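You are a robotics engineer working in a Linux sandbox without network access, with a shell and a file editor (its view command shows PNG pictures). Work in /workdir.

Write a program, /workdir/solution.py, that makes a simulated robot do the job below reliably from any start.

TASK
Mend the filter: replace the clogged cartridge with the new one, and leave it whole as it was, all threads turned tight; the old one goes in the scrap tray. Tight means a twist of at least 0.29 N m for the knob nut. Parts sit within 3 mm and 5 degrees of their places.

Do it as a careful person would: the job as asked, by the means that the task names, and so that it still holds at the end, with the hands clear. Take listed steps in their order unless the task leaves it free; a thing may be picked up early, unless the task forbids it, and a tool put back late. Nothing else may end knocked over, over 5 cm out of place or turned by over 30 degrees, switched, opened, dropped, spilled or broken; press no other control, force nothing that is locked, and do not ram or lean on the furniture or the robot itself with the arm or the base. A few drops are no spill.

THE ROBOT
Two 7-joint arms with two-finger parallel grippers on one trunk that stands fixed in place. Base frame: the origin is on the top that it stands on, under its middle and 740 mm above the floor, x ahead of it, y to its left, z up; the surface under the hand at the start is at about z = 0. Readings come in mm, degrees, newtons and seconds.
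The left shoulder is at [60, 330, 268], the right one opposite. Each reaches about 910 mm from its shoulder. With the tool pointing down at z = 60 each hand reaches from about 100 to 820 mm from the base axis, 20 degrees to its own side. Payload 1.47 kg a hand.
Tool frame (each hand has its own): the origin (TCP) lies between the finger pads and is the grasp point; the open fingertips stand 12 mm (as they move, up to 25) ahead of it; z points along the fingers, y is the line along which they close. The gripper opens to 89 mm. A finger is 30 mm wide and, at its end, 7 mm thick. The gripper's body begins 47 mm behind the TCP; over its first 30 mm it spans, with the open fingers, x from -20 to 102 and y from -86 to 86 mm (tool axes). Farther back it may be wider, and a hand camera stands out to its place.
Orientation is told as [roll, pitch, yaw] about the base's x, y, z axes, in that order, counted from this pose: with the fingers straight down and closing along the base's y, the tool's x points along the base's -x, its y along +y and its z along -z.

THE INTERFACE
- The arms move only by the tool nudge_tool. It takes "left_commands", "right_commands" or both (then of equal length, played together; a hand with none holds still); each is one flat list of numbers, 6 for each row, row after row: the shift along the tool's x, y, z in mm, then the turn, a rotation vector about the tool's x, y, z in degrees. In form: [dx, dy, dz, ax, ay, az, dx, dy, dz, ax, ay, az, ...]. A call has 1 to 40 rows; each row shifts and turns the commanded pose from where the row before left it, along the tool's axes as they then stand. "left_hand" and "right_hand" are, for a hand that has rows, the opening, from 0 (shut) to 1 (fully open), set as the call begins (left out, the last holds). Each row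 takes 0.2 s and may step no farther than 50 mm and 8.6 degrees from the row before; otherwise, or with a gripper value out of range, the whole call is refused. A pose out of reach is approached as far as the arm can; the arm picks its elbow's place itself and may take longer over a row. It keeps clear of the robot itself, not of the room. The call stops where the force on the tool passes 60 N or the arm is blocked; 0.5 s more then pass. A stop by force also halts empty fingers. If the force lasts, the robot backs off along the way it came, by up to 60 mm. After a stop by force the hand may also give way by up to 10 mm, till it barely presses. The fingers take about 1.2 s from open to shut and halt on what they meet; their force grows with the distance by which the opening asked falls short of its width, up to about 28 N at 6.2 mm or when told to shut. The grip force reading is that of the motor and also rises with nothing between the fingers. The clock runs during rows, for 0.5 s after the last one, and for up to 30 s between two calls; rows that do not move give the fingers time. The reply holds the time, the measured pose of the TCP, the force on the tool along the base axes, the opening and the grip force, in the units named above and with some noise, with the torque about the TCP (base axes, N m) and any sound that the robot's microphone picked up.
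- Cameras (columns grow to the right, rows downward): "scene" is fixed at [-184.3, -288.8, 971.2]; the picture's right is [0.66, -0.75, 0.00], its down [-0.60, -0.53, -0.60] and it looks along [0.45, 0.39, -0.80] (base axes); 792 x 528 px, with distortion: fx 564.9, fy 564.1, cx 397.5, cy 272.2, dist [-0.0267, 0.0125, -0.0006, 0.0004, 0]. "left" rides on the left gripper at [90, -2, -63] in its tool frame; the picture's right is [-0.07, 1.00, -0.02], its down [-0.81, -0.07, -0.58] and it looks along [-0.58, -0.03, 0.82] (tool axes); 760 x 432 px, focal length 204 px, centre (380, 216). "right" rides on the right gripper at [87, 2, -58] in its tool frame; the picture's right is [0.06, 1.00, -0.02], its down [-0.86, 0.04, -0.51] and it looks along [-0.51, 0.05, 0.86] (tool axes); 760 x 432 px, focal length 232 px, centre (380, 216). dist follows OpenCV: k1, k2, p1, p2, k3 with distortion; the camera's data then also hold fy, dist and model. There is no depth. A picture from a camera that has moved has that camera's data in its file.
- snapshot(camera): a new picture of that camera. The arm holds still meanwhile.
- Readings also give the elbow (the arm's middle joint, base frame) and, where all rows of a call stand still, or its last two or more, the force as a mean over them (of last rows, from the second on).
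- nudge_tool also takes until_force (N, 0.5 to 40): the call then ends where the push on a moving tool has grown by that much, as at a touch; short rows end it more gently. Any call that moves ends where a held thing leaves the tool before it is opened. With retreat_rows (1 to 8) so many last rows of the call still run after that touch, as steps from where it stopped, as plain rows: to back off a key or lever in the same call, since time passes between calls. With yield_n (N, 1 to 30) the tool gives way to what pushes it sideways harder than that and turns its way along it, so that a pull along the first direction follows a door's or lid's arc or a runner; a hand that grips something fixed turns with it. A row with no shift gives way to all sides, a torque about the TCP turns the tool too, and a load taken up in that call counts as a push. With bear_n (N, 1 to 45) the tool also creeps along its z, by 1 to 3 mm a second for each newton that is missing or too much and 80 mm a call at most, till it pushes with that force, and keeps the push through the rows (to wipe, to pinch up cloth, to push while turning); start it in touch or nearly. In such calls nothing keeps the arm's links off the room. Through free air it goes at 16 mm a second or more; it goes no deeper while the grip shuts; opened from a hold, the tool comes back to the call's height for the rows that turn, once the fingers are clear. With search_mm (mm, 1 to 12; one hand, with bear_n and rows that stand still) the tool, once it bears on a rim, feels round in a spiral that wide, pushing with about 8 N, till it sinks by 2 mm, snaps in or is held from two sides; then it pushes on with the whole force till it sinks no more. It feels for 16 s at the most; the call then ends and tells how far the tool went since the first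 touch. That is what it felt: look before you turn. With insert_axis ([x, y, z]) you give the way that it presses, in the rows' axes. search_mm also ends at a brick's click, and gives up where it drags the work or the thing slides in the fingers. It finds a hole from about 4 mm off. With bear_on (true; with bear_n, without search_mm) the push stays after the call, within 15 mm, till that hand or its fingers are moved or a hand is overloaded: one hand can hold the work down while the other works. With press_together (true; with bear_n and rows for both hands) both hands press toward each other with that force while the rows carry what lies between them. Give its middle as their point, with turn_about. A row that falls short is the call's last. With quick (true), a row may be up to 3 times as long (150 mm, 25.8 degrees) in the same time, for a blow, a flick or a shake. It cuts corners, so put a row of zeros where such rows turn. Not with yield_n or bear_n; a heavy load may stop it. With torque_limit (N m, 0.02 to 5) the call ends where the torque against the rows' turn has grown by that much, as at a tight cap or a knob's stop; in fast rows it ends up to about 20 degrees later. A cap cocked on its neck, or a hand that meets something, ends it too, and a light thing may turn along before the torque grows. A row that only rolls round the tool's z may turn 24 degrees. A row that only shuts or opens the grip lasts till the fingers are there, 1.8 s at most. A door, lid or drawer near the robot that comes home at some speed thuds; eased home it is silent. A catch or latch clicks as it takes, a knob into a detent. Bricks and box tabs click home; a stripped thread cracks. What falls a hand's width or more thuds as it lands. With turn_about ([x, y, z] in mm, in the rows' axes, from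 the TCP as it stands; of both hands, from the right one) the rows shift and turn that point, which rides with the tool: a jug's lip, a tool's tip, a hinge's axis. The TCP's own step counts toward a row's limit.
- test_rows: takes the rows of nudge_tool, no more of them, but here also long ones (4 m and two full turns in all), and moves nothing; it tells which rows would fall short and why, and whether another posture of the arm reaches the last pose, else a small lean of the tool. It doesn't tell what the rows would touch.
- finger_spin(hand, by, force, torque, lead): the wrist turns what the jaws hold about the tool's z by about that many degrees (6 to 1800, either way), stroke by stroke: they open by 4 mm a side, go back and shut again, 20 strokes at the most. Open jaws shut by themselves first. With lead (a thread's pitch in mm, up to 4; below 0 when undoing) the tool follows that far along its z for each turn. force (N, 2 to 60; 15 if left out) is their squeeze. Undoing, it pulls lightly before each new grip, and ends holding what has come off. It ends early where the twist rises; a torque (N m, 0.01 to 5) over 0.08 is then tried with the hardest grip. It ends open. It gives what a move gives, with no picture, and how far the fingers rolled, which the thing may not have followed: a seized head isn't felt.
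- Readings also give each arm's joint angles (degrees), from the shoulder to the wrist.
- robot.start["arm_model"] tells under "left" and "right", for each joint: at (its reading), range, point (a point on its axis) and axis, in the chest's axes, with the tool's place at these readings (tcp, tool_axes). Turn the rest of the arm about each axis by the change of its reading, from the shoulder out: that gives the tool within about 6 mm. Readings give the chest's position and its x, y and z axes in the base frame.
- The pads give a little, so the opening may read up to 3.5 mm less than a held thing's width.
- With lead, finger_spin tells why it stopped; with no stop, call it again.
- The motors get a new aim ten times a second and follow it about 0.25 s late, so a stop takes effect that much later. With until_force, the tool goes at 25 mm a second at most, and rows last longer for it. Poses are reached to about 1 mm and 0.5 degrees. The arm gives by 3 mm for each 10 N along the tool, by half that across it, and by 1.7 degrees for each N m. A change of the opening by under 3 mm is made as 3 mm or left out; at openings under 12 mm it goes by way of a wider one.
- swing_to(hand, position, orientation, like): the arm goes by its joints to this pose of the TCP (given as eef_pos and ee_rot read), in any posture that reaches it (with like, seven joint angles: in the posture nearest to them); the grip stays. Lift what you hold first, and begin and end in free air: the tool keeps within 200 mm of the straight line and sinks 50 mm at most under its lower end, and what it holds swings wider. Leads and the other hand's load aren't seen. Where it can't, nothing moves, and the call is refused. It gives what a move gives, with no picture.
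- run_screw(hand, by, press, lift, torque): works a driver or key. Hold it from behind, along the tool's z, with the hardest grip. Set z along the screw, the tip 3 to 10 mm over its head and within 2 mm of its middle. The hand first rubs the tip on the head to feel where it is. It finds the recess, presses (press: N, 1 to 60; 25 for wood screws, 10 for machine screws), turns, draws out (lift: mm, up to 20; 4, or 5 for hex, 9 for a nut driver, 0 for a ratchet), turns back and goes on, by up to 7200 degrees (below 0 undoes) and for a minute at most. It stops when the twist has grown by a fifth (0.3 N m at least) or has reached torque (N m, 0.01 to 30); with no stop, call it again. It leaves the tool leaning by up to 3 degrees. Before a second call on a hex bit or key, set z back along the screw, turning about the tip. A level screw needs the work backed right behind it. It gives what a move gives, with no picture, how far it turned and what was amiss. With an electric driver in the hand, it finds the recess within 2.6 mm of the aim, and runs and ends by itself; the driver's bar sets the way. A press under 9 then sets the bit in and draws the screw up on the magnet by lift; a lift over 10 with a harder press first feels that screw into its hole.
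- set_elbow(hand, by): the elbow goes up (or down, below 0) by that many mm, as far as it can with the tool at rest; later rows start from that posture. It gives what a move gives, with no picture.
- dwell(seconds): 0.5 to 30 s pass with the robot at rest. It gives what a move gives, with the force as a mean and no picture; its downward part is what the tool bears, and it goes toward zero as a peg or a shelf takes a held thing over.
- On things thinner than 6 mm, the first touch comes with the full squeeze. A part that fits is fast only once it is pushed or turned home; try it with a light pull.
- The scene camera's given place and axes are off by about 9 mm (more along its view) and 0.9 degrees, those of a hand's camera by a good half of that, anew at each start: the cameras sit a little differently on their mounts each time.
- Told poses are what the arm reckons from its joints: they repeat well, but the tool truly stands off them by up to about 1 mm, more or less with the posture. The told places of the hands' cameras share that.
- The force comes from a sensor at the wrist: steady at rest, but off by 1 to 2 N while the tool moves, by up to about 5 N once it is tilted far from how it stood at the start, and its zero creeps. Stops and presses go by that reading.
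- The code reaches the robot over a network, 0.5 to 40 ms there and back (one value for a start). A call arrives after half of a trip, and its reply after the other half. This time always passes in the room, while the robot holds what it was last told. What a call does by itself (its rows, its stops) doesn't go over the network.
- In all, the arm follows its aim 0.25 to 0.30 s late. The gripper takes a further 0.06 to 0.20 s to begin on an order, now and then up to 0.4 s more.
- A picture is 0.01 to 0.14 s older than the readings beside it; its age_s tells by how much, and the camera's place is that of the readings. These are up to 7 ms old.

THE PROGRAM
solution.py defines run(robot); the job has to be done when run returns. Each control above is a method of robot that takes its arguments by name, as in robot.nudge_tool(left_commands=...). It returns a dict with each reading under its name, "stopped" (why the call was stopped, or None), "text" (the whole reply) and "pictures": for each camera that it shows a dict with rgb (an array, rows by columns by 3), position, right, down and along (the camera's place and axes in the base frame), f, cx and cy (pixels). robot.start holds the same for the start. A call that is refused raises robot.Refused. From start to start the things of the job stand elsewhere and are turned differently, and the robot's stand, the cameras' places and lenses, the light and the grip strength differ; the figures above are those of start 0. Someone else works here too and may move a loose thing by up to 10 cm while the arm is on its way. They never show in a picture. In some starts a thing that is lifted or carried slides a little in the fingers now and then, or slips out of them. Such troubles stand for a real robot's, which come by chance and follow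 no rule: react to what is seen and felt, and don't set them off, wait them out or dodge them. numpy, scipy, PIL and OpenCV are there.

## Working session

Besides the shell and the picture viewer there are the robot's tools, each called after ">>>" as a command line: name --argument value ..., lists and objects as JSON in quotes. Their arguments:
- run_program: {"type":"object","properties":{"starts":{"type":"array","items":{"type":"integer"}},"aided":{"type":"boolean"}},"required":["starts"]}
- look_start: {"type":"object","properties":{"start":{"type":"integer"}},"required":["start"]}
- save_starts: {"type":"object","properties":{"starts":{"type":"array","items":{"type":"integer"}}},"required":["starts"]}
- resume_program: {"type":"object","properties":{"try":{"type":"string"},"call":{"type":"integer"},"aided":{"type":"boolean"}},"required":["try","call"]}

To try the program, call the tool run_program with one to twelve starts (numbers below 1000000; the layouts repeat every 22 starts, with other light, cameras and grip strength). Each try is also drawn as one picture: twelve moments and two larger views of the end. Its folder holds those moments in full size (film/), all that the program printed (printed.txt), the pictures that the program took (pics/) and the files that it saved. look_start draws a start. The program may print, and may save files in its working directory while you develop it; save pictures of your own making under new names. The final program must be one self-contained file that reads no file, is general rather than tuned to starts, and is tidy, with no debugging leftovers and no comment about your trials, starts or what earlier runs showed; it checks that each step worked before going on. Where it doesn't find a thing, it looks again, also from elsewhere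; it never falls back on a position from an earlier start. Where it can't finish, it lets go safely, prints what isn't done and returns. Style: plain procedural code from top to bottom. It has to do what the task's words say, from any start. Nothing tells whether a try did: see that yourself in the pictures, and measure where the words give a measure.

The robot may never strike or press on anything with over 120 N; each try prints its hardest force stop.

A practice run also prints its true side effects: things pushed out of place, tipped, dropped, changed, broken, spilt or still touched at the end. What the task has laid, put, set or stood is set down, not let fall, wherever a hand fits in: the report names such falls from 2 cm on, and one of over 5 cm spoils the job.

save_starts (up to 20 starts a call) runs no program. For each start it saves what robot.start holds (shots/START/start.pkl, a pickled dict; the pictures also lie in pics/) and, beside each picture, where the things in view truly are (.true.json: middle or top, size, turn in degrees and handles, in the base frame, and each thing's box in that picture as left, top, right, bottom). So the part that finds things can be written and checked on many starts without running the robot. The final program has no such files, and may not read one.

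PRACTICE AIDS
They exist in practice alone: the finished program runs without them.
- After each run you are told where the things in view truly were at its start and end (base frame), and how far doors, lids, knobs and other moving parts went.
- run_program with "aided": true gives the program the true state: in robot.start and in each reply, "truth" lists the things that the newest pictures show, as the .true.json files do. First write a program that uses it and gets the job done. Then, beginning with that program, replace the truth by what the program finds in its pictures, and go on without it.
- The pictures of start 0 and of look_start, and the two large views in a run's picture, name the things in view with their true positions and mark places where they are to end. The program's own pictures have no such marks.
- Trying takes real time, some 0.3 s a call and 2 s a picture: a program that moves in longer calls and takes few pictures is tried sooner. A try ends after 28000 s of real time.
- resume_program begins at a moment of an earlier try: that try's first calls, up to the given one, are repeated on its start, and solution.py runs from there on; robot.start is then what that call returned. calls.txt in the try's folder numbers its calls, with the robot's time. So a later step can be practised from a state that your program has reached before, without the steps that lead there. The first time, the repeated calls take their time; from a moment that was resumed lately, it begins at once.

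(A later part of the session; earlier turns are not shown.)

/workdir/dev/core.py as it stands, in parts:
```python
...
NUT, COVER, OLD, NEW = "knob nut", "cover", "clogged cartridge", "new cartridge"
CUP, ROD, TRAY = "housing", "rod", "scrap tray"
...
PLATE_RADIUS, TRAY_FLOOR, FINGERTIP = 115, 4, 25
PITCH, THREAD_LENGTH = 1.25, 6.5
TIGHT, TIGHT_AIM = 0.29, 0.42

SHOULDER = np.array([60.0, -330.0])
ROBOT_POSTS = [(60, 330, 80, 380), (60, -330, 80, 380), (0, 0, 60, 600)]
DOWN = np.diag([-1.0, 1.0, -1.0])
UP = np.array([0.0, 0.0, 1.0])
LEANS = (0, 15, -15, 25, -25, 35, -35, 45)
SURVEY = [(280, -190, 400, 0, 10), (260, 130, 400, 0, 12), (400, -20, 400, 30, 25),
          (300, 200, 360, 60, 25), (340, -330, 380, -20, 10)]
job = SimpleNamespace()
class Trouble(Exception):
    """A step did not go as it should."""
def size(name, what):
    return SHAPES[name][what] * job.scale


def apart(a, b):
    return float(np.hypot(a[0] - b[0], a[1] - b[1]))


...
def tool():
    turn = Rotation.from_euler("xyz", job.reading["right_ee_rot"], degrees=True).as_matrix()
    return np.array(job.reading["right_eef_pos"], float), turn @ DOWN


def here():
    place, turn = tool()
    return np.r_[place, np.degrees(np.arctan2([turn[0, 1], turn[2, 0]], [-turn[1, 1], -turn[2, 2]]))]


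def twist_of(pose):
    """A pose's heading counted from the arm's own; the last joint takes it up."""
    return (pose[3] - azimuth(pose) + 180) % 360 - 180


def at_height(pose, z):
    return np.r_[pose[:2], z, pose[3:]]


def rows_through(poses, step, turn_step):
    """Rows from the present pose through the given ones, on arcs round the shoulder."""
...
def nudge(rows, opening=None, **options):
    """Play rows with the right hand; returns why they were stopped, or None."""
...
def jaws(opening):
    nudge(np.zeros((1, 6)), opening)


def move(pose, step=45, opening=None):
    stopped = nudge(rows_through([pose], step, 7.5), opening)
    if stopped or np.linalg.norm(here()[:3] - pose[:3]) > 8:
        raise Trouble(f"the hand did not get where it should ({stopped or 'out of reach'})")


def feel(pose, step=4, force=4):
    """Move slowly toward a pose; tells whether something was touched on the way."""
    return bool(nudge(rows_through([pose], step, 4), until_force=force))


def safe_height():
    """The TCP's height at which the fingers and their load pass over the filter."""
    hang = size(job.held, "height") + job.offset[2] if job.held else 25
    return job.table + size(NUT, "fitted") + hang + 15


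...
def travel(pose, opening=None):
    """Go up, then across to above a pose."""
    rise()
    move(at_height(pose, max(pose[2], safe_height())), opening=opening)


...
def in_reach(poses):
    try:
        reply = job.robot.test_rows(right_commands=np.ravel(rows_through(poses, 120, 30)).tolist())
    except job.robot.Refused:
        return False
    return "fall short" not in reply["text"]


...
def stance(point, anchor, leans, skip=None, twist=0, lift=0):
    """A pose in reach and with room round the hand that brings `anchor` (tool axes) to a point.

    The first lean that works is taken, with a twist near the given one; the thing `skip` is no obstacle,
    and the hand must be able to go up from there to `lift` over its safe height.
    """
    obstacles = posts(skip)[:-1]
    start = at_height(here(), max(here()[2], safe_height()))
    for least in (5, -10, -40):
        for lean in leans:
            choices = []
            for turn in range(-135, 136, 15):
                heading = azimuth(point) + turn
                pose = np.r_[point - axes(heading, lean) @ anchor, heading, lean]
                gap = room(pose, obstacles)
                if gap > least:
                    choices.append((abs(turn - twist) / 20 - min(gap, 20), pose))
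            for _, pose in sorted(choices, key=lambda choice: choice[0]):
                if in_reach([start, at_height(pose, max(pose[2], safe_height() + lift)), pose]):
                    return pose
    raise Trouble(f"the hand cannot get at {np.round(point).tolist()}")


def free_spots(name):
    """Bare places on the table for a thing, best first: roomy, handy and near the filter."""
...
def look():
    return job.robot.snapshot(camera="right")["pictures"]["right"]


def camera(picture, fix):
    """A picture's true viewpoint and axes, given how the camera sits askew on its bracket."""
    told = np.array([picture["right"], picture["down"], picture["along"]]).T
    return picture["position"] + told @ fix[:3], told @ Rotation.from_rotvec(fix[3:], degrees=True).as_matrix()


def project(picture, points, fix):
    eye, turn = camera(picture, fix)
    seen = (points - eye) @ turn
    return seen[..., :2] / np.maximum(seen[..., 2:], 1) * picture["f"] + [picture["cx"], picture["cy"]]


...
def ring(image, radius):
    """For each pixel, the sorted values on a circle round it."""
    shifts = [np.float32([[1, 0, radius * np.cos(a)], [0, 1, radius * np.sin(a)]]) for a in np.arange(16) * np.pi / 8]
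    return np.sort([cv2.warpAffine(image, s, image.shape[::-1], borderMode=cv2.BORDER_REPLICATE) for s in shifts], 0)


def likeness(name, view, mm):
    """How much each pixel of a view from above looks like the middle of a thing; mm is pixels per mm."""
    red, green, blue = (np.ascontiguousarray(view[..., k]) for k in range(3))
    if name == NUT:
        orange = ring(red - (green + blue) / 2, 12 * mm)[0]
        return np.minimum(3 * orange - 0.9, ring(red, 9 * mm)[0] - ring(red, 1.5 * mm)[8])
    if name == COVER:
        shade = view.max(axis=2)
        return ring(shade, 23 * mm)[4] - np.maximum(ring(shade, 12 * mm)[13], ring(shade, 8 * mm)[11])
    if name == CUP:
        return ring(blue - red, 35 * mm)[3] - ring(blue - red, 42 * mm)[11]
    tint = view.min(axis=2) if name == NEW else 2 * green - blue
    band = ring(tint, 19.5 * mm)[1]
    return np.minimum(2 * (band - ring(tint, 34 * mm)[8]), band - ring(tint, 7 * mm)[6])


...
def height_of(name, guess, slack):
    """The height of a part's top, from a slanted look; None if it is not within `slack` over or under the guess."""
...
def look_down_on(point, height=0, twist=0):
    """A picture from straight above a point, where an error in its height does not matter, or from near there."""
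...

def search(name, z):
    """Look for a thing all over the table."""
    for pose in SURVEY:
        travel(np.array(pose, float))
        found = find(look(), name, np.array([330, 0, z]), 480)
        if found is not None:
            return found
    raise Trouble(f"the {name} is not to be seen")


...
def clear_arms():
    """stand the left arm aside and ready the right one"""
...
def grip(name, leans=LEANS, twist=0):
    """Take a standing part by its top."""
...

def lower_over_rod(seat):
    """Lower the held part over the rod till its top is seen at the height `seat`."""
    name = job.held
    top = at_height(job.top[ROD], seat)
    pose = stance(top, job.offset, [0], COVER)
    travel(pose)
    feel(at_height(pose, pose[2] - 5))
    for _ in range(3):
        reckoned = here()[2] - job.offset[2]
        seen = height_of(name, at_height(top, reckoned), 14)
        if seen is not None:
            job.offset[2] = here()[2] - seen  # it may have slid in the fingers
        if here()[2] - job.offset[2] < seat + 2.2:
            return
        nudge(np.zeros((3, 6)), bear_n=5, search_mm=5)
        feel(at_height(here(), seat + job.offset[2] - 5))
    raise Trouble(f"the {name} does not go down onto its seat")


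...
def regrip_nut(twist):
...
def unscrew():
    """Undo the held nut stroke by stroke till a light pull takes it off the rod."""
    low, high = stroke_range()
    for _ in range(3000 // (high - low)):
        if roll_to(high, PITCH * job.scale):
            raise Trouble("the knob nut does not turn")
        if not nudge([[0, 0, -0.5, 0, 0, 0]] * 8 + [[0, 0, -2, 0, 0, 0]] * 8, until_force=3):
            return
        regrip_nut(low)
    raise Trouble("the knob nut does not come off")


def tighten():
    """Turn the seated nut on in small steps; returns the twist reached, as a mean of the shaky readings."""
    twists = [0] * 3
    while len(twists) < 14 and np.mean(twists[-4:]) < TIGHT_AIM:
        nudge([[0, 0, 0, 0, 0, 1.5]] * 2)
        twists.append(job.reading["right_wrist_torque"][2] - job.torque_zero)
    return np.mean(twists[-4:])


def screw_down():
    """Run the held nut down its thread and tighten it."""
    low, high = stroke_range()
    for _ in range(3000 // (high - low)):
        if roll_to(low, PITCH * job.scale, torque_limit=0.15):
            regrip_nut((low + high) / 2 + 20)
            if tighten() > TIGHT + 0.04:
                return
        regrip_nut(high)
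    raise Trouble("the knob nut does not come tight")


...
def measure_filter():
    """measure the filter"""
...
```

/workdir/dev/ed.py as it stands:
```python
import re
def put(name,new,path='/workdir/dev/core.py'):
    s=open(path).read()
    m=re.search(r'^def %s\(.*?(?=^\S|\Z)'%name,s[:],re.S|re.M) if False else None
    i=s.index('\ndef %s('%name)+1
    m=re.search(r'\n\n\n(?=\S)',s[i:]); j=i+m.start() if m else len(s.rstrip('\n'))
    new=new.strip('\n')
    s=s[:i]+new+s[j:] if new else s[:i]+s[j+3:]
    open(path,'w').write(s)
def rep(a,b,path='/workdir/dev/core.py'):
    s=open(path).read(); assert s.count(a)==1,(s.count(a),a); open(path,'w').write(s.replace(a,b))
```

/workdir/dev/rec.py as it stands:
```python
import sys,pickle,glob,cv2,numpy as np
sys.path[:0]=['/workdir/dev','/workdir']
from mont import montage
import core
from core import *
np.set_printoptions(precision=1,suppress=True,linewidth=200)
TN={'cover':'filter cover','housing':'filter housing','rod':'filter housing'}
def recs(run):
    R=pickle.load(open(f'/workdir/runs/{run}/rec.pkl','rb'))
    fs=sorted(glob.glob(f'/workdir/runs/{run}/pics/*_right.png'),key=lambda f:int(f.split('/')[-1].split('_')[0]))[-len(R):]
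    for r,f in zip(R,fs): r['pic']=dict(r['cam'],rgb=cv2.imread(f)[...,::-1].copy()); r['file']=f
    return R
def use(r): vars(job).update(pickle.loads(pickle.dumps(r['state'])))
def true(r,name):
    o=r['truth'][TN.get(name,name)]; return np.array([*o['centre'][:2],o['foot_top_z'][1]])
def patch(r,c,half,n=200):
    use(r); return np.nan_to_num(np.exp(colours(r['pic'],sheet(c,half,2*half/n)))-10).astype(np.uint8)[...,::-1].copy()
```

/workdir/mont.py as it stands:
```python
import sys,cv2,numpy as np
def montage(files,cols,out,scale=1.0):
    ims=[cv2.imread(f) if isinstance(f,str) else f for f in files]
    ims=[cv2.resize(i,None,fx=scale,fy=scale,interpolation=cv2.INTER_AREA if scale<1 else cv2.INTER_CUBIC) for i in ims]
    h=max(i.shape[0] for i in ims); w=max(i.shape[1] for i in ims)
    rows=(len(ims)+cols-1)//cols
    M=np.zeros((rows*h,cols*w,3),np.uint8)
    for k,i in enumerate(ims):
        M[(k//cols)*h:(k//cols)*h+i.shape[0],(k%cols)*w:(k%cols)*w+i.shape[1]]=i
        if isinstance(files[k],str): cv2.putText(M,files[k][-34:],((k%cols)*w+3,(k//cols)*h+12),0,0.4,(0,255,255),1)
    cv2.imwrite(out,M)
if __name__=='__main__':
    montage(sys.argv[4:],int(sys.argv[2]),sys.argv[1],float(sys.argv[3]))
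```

>>> resume_program --try "015_start9" --call 249 --aided true

```text
start 9: the program ran to its end; ended at 501 s after 118 calls; force stops 0; side effects: the hand isn't clear of rf cover; picture: runs/016_start9/film.png
truly, at the start (base frame, mm): filter housing middle [302.0, 32.0, 68.0], turned -75.0 degrees; new cartridge middle [414.0, 144.0, 35.0], turned 95.0 degrees; filter cover middle [302.0, 32.0, 96.0], turned -75.0 degrees; knob nut middle [302.0, 32.0, 140.0], turned -115.0 degrees; clogged cartridge middle [302.0, 32.0, 59.0], turned -75.0 degrees; tray top [289.0, -207.0, -2.0], turned -112.0 degrees; scrap tray middle [289.0, -207.0, 12.0], turned -112.0 degrees; leaflet middle [627.0, 164.0, 127.0], turned -87.0 degrees
truly, at the end (base frame, mm): filter housing middle [302.0, 31.0, 68.0], turned -100.0 degrees; new cartridge middle [302.0, 30.0, 59.0], turned 74.0 degrees; filter cover middle [302.0, 30.0, 96.0], turned -100.0 degrees; knob nut middle [302.0, 31.0, 139.0], turned -166.0 degrees; clogged cartridge middle [290.0, -206.0, 39.0], turned -103.0 degrees; tray top [289.0, -207.0, -2.0], turned -112.0 degrees; scrap tray middle [289.0, -207.0, 13.0], turned -112.0 degrees; leaflet middle [627.0, 164.0, 127.0], turned -87.0 degrees
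first stop 52.0
   undone (-46.0, -75.0)
spin.4 (15.0, -77.0) fingers rolled: 41.0 | strokes: 2 | stopped: the twist at the wrist rose to the torque asked for
   undone (-45.0, -76.0)
bear8 (4.0, -77.0) (25.0, -78.0) (25.0, -78.0) [(0.36, 10.8, 154.1), (0.44, 5.7, 154.0), (0.39, 7.8, 153.9), (0.25, 7.1, 153.9), (0.63, 9.6, 153.9), (0.72, 8.9, 153.6)]
   undone (-46.0, -77.0)
fast (4.0, -79.0) (22.0, -84.0) (21.0, -85.0) 0.55
   undone (-44.0, -84.0)
slowlim (1.0, -87.0) (15.0, -93.0) (15.0, -93.0) ('stopped in row 23 (right hand): the torque grew by the amount asked; the commanded pose is now the measured one', -0.41)
   undone (-44.0, -92.0)
spin.33 (9.0, -93.0) fingers rolled: 41.0 | strokes: 2 | stopped: the twist at the wrist rose to the torque asked for
   undone (-44.0, -93.0)
bear12 (2.0, -93.0) (20.0, -93.0) (20.0, -93.0) [(0.2, 14.8, 149.7), (0.41, 11.3, 149.6), (0.34, 11.2, 149.6), (0.54, 11.8, 149.6), (0.6, 11.3, 149.6), (0.7, 12.9, 149.7)]
   undone (-46.0, -93.0)
fast (5.0, -93.0) (21.0, -99.0) (21.0, -100.0) 0.56
   undone (-44.0, -99.0)
spin.4 (14.0, -100.0) fingers rolled: 41.0 | strokes: 2 | stopped: the twist at the wrist rose to the torque asked for
```

```bash
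cd /workdir && head -8 runs/015_start1/log.txt | cut -c1-200; sed -n '/> fit_new/,$p' runs/015_start1/log.txt | head -230 | grep -v snap | awk '/ test /{k=$0; sub(/^ *#[0-9]+ test /,"",k); gsub(/[0-9]+/,"N",k); c[k]++; next} {for(k in c) print "   x" c[k], k; delete c; print}' | cut -c1-170 | head -50
```

```text
  #1 t2 nudge [461.4 28.5 389.4] rot[0.0 0.0 0.1] F[-0.1 0.1 -0.1] Tz0.01 o88.8 {'left_hand': 1, 'right_hand': 1}
  #2 t6 swing [461.5 28.2 389.5] rot[0.0 -0.1 0.1] F[0.0 -0.1 -0.3] Tz0.00 o88.8 {'hand': 'left'}
  #3 t8 swing [461.4 28.3 389.5] rot[0.0 -0.1 0.1] F[-0.1 0.1 0.0] Tz0.00 o88.8 {'hand': 'left'}
  #4 t11 swing [461.6 28.3 389.4] rot[0.0 -0.1 0.1] F[0.1 -0.2 -0.2] Tz0.00 o88.8 {'hand': 'left'}
  #5 t15 swing [279.6 -190.6 400.1] rot[-0.1 10.1 179.8] F[-0.2 0.1 -0.3] Tz0.00 o88.8 {'hand': 'right'}
> measure_filter
> survey
  #6 t16 nudge [280.8 -189.7 399.9] rot[0.0 10.1 179.9] F[-0.1 0.3 -0.2] Tz-0.01 o88.8 {'right_hand': 1.0}
> fit_new
> grip new cartridge
> locate new cartridge
< stance [208.6 281.1 273.5] [86.2 -4.5 -61.0] [8.0] -> [194.8 205.4 201.1 76.3 8.0] 
  #128 t174 nudge [196.0 206.9 201.4] rot[0.1 7.8 -103.8] F[0.1 0.3 -0.4] Tz0.00 o70.0 
< find new cartridge [208.6 281.1 82.8] 130 -> [211.1 271.3 82.8]  TRUE [212.0 271.0 80.0] tilt 0
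< locate new cartridge -> pic  top [211.1 271.3 82.8] TRUE [212.0 271.0 80.0] tilt 0
< stance [211.1 271.3 87.8] [0.0 0.0 0.0] [0.0 15.0 -15.0 25.0 -25.0 35.0 -35.0 45.0] new cartridge 0 67.20 -> [211.1 271.3 87.8 15.9 0.0] 
  #131 t176 nudge [208.6 257.9 199.5] rot[-0.2 1.3 -152.7] F[0.1 -0.2 0.0] Tz0.01 o73.2 {'right_hand': 0.81} | right hand out of reach, approached as far as the arm can: 
! grip Trouble('the hand did not get where it should (out of reach)')
! fit_new Trouble('the hand did not get where it should (out of reach)')
> recover
> fit_new
> grip new cartridge
> locate new cartridge
< stance [211.1 271.3 273.5] [86.2 -4.5 -61.0] [8.0] -> [196.7 195.7 201.1 75.9 8.0] 
  #133 t178 nudge [197.6 195.2 200.7] rot[0.4 8.5 -103.6] F[-0.5 -0.3 -0.2] Tz0.01 o73.2 
< find new cartridge [211.1 271.3 82.8] 130 -> [211.2 270.4 82.8]  TRUE [212.0 271.0 80.0] tilt 0
< locate new cartridge -> pic  top [211.2 270.4 82.8] TRUE [212.0 271.0 80.0] tilt 0
   x1  row N, N (row N: the arm would meet the other arm; short by N.N mm and N.N degrees; another posture 
< stance [211.2 270.4 87.8] [0.0 0.0 0.0] [0.0 15.0 -15.0 25.0 -25.0 35.0 -35.0 45.0] new cartridge 0 67.20 -> [211.2 270.4 87.8 0.9 0.0] 
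  #137 t181 nudge [211.2 270.9 198.4] rot[0.2 -0.3 -179.4] F[0.2 -0.5 0.2] Tz0.01 o73.2 {'right_hand': 0.81}
  MOVED new cartridge [212.0 271.0 39.0] 93.0 -> [196.0 326.0 39.0] 93.0 tilt 0 seen at #138
  #138 t182 nudge [210.5 270.2 123.5] rot[0.1 -0.2 -179.3] F[0.3 -0.3 0.1] Tz0.00 o73.2 
< height_of new cartridge [211.2 270.4 82.8] 10 -> None  TRUE [196.0 326.0 80.0] tilt 0
> locate new cartridge
< stance [211.2 270.4 273.5] [86.2 -4.5 -61.0] [8.0] -> [196.8 194.8 201.1 75.9 8.0] 
  MOVED new cartridge [196.0 327.0 39.0] 93.0 -> [189.0 352.0 39.0] 93.0 tilt 0 seen at #141
  #141 t184 nudge [210.1 269.9 197.7] rot[-0.1 -0.1 -179.3] F[0.1 0.1 -0.1] Tz0.01 o73.2 
  #142 t186 nudge [198.1 194.9 201.1] rot[0.3 8.3 -103.9] F[-0.2 -0.2 -0.3] Tz0.01 o73.2 
< find new cartridge [211.2 270.4 82.8] 130 -> [189.0 350.5 82.8]  TRUE [189.0 352.0 80.0] tilt 0
   x1  row N, N (row N: the arm would meet the other arm; short by N.N mm and N.N degrees; no clear posture 
   x3  row N, N, N, N, N (row N: the arm would meet the other arm; short by N.N mm and N.N degrees; no clea
   x1  row N, N, N, N, N (row N: the arm would meet the other arm; short by N.N mm and N.N degrees; no clear
   x3  row N, N (row N: the arm would meet the other arm; short by N.N mm and N.N degrees; no clear postur
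   x3  row N, N, N (row N: the arm would meet the other arm; short by N.N mm and N.N degrees; no clear postu
   x3  row N, N, N, N (row N: the arm would meet the other arm; short by N.N mm and N.N degrees; no clear 
   x9  row N, N (row N: the arm would meet the other arm; short by N.N mm and N.N degrees; no clear posture
   x3  row N, N, N (row N: the arm would meet the other arm; short by N.N mm and N.N degrees; no clear pos
   x4  row N, N, N, N, N (row N: the arm would meet the other arm; short by N.N mm and N.N degrees; no cle
! stance Trouble('the hand cannot get at [189.0, 350.0, 274.0]')
< stance [189.0 350.5 290.5] [86.2 -4.5 -61.0] [25.0] -> [238.1 331.8 198.8 154.3 25.0] 
  #175 t189 nudge [237.3 331.5 197.7] rot[-0.4 25.5 -25.7] F[-0.3 0.3 -0.3] Tz0.00 o73.2 
< find new cartridge [189.0 350.5 82.8] 130 -> [189.3 351.9 82.8]  TRUE [189.0 352.0 80.0] tilt 0
< locate new cartridge -> pic  top [189.3 351.9 82.8] TRUE [189.0 352.0 80.0] tilt 0
```

View /workdir/runs/015_start1/film.png

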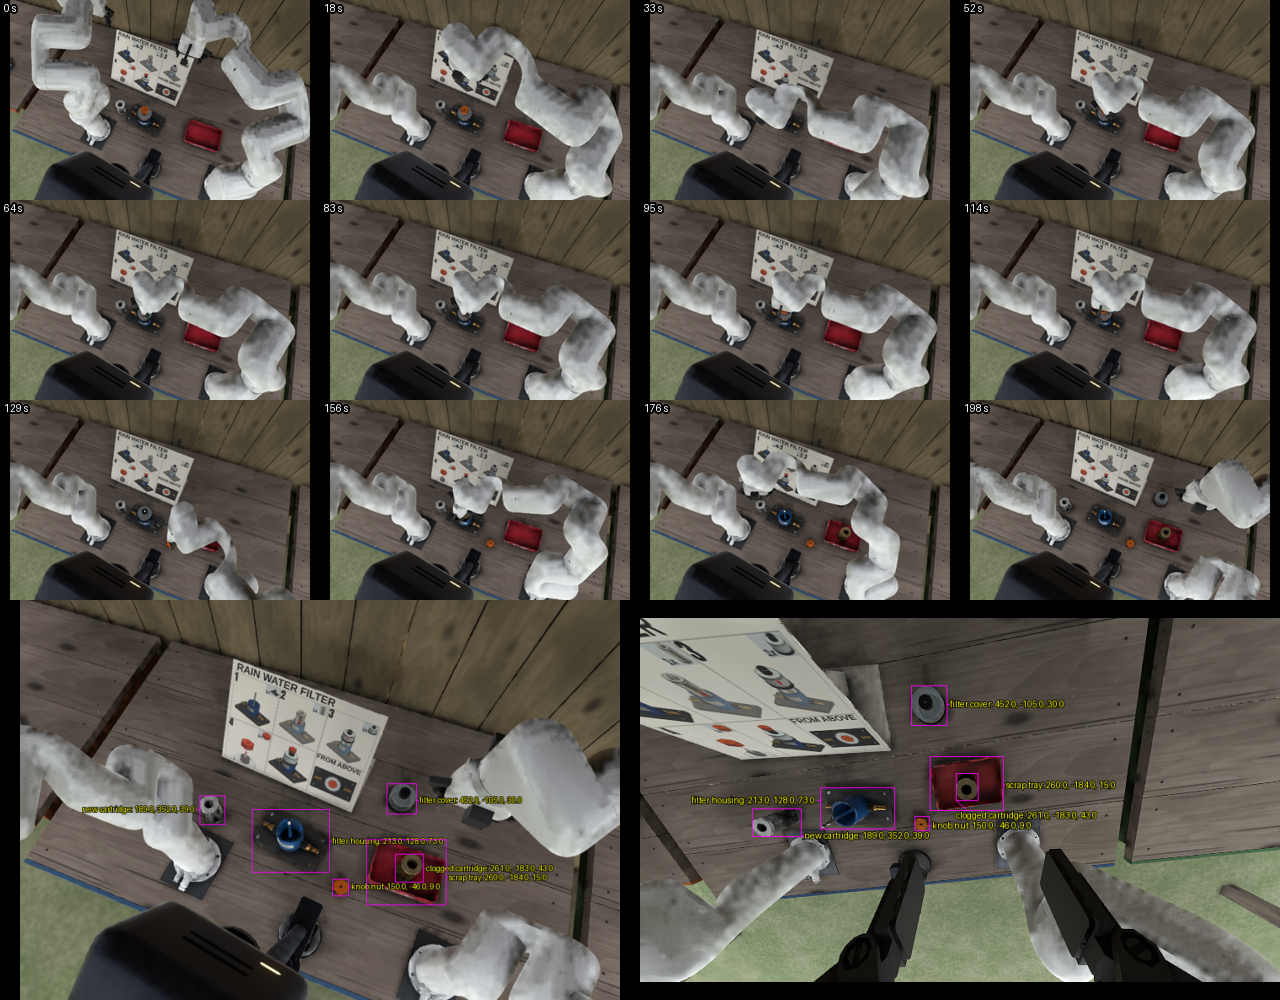

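```bash
cd /workdir && python3 - <<'E'
import sys; sys.path.insert(0,'dev')
from rec import *
def crop(r,name,half=60,n=240):
    use(r); o=r['truth'][TN.get(name,name)]; c=np.array(o['centre'],float); uv=project(r['pic'],c,job.fix)
    e,t=camera(r['pic'],job.fix); h=half*r['pic']['f']/((c-e)@t[:,2])
    M=np.float32([[2*h/n,0,uv[0]-h],[0,2*h/n,uv[1]-h]])
    return cv2.warpAffine(r['pic']['rgb'],M,(n,n),flags=cv2.WARP_INVERSE_MAP|cv2.INTER_CUBIC)[...,::-1]
ims=[]
for r in recs('015_start4'):
    if r['n'] in(201,210,214,218,222,224): ims.append(crop(r,NUT,45))
ims=ims[:5]
R=recs('015_start6'); ims+=[crop(r,NUT,45) for r in R if r['n']>92][:7][2:]
for k in (0,5,7,8,11):
    R=[r for r in recs(f'015_start{k}') if 'fit_cover' in r['stack'] and 'close_in' in r['stack']]
    ims.append(crop(R[0],COVER,70))
for k in (0,5,7,8,11):
    R=[r for r in recs(f'015_start{k}') if 'scrap_old' in r['stack'] or 'fit_new' in r['stack']]
    def q(r):
        use(r); c=np.array(r['truth']['filter cover']['centre'],float); uv=project(r['pic'],c,job.fix); e=camera(r['pic'],job.fix)[0]
        return -abs(np.degrees(np.arctan2(apart(c,e),e[2]-c[2]))-55)-1000*(abs(uv[0]-380)>320 or abs(uv[1]-200)>160)
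    ims.append(crop(max(R,key=q),COVER,70))
while len(ims)%5: ims.append(ims[0]*0)
cv2.imwrite('view/a.png',np.vstack([np.hstack(ims[i:i+5]) for i in range(0,len(ims),5)]))
E
```

```text
(no output)
```

View /workdir/view/a.png

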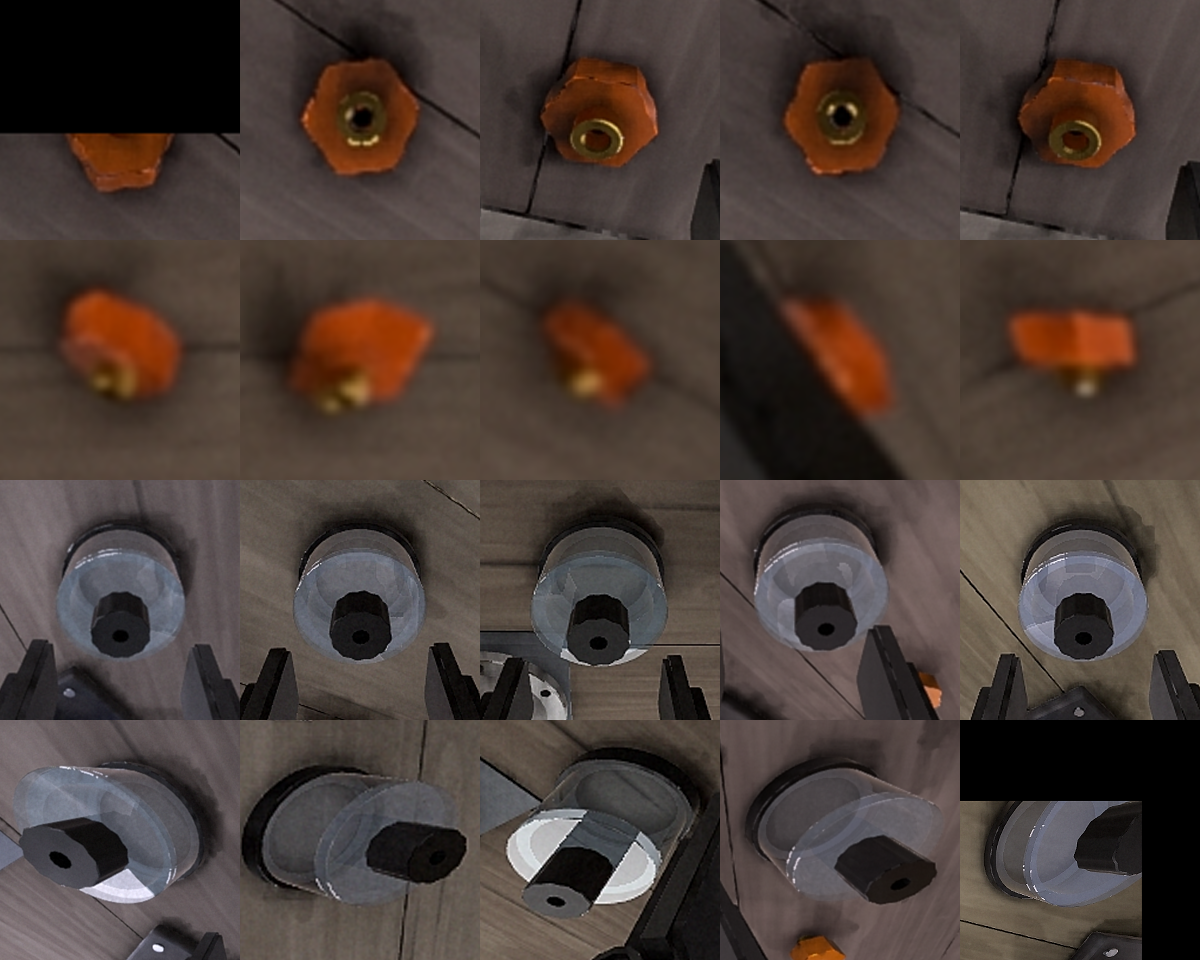

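```bash
cd /workdir && python3 - <<'E'
import sys; sys.path.insert(0,'dev')
from ed import *
rep("PITCH, THREAD_LENGTH = 1.25, 6.5","PITCH, THREAD_LENGTH = 1.25, 9.5")
rep("TIGHT, TIGHT_AIM = 0.29, 0.42","TIGHT, TIGHT_AIM = 0.29, 0.43")
rep("""SHOULDER = np.array([60.0, -330.0])
ROBOT_POSTS = [(60, 330, 80, 380), (60, -330, 80, 380), (0, 0, 60, 600)]""","""SHOULDER, LEFT_SHOULDER = np.array([60.0, -330.0]), np.array([60.0, 330.0])
ROBOT_POSTS = [(*SHOULDER, 80, 380), (*LEFT_SHOULDER, 80, 380), (0, 0, 60, 600)]""")
rep("LEANS = (0, 15, -15, 25, -25, 35, -35, 45)","LEANS = (0, 15, -15, 25, -25, 35, -35, 45, 55)")
put('move','''
def move(pose, step=45, opening=None):
    for _ in range(2):
        stopped = nudge(rows_through([pose], step, 7.5), opening)
        if stopped:
            raise Trouble(f"the hand was {stopped}")
        if np.linalg.norm(here()[:3] - pose[:3]) < 8:
            return
    raise Trouble("the hand did not get where it should")
''')
put('rise','''
def over(pose, lift=0):
    """A pose raised to the safe height, and drawn back where the left arm's shoulder overhangs it."""
    away = pose[:2] - LEFT_SHOULDER
    spread = 1 if CUP in job.top and apart(pose, job.top[CUP]) < 20 else max(1, 205 / np.linalg.norm(away))
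    return np.r_[LEFT_SHOULDER + spread * away, max(pose[2], safe_height() + lift), pose[3:]]


def rise():
    if here()[2] < safe_height() - 3:
        move(over(here()), step=20 if job.held else 35)
''')
rep("move(at_height(pose, max(pose[2], safe_height())), opening=opening)","move(over(pose), opening=opening)")
rep("""    start = at_height(here(), max(here()[2], safe_height()))
""","")
rep("in_reach([start, at_height(pose, max(pose[2], safe_height() + lift)), pose])","in_reach([over(here()), over(pose), at_height(pose, pose[2] + 35), pose, over(pose, lift)])")
rep("""        if not nudge([[0, 0, -0.5, 0, 0, 0]] * 8 + [[0, 0, -2, 0, 0, 0]] * 8, until_force=3):
            return
""","""        before = here()[2]
        nudge([[0, 0, -0.5, 0, 0, 0]] * 10, until_force=3)
        if here()[2] > before + 3:
            return
""")
put('tighten','''
def tighten():
    """Turn the seated nut on in small steps, bearing down so that the housing stays; returns the twist reached."""
    twists = []
    while len(twists) < 4 or len(twists) < 10 and np.mean(twists[-4:]) < TIGHT_AIM:
        nudge([[0, 0, 0, 0, 0, 1.5]] * 2, bear_n=6)
        twists.append(job.reading["right_wrist_torque"][2] - job.torque_zero)
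    return np.mean(twists[-4:])
''')
rep("""            regrip_nut((low + high) / 2 + 20)
""","""            if twist_of(here()) < low + 25:
                regrip_nut(low + 50)
""")
put('lower_over_rod','''
def lower_over_rod(seat):
    """Lower the held part over the rod till its top is seen at the height `seat`."""
    name = job.held
    travel(stance(at_height(job.top[ROD], seat), job.offset, [0], COVER))
    for feeling_round in (False, False, True):
        if feeling_round:
            nudge(np.zeros((3, 6)), bear_n=5, search_mm=5)
        feel(at_height(here(), seat + job.offset[2] - 5))
        place, turn = tool()
        seen = height_of(name, place + turn @ job.offset, 14)
        if seen is not None:
            job.offset[2] = place[2] - seen  # it may have slid in the fingers
        if place[2] - job.offset[2] < seat + 2.2:
            return
    raise Trouble(f"the {name} does not go down onto its seat")
''')
rep("""    travel(stance(at_height(job.top[ROD], seat), job.offset, [0], COVER))
    for feeling_round in (False, False, True):
        if feeling_round:
            nudge(np.zeros((3, 6)), bear_n=5, search_mm=5)
        feel(at_height(here(), seat + job.offset[2] - 5))
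""","""    pose = stance(at_height(job.top[ROD], seat), job.offset, [0], COVER)
    travel(pose)
    for feeling_round in (False, False, True):
        if feeling_round:
            nudge(np.zeros((3, 6)), bear_n=5, search_mm=5)
            pose = here()
        feel(at_height(pose, seat + job.offset[2] - 5))
""")
rep("""    screw_down()
    seen = height_of""","""    screw_down()
    jaws(size(NUT, "width") + 20)
    seen = height_of""")
rep("""        orange = ring(red - (green + blue) / 2, 12 * mm)[0]
""","""        orange = np.minimum(ring(red - (green + blue) / 2, 12 * mm)[0], ring(red - green, 7 * mm)[8] + 0.1)
""")
rep('''def search(name, z):''','''def look_round(point):
    """Pictures of a point from above and from four sides."""
    pictures = [look_down_on(point)]
    for twist in (-120, -45, 45, 120):
        travel(stance(point, np.array([-60, 0, 205]), [-10], twist=twist))
        pictures.append(look())
    return pictures


def search(name, z):''')
E
cat > dev/x2.py <<'E'


def _toss(name, rng):
    pose = stance(np.r_[next(free_spots(name)), job.table + size(name,'height') + rng.uniform(70, 150)], job.offset, [rng.choice([0, 8, 35, 55])], twist=rng.uniform(-120, 120))
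    travel(pose); move(pose); job.held = None; jaws(89); rise()
    job.top.pop(name)
    for pose in SURVEY:
        travel(np.array(pose, float)); look()
    o = _T[{'cover': 'filter cover'}.get(name, name)]
    print(name, o['centre'], o['tilt'])
    try: look_round(np.array(o['centre']) + rng.normal(0, 5, 3))
    except Trouble as e: print(e)
    job.top[name] = np.r_[o['centre'][:2], o['foot_top_z'][1]]

def _run(robot):
    vars(job).update(robot=robot, reading=robot.start, fix=np.zeros(6), scale=0.97, table=-3.0, top={}, seat={}, leaflet=np.empty((0, 4)), held=None, lost=None)
    rng = np.random.default_rng(int(abs(robot.start['right_eef_pos'][0]) * 10))
    clear_arms(); measure_filter(); unscrew(); _toss(NUT, rng)
    for name in (COVER, OLD, NEW):
        try: grip(name); _toss(name, rng)
        except Trouble as e: print(e); job.held = None; jaws(89)
E
cat dev/core.py dev/wrap.py dev/x2.py > solution.py
```

```text
(no output)
```

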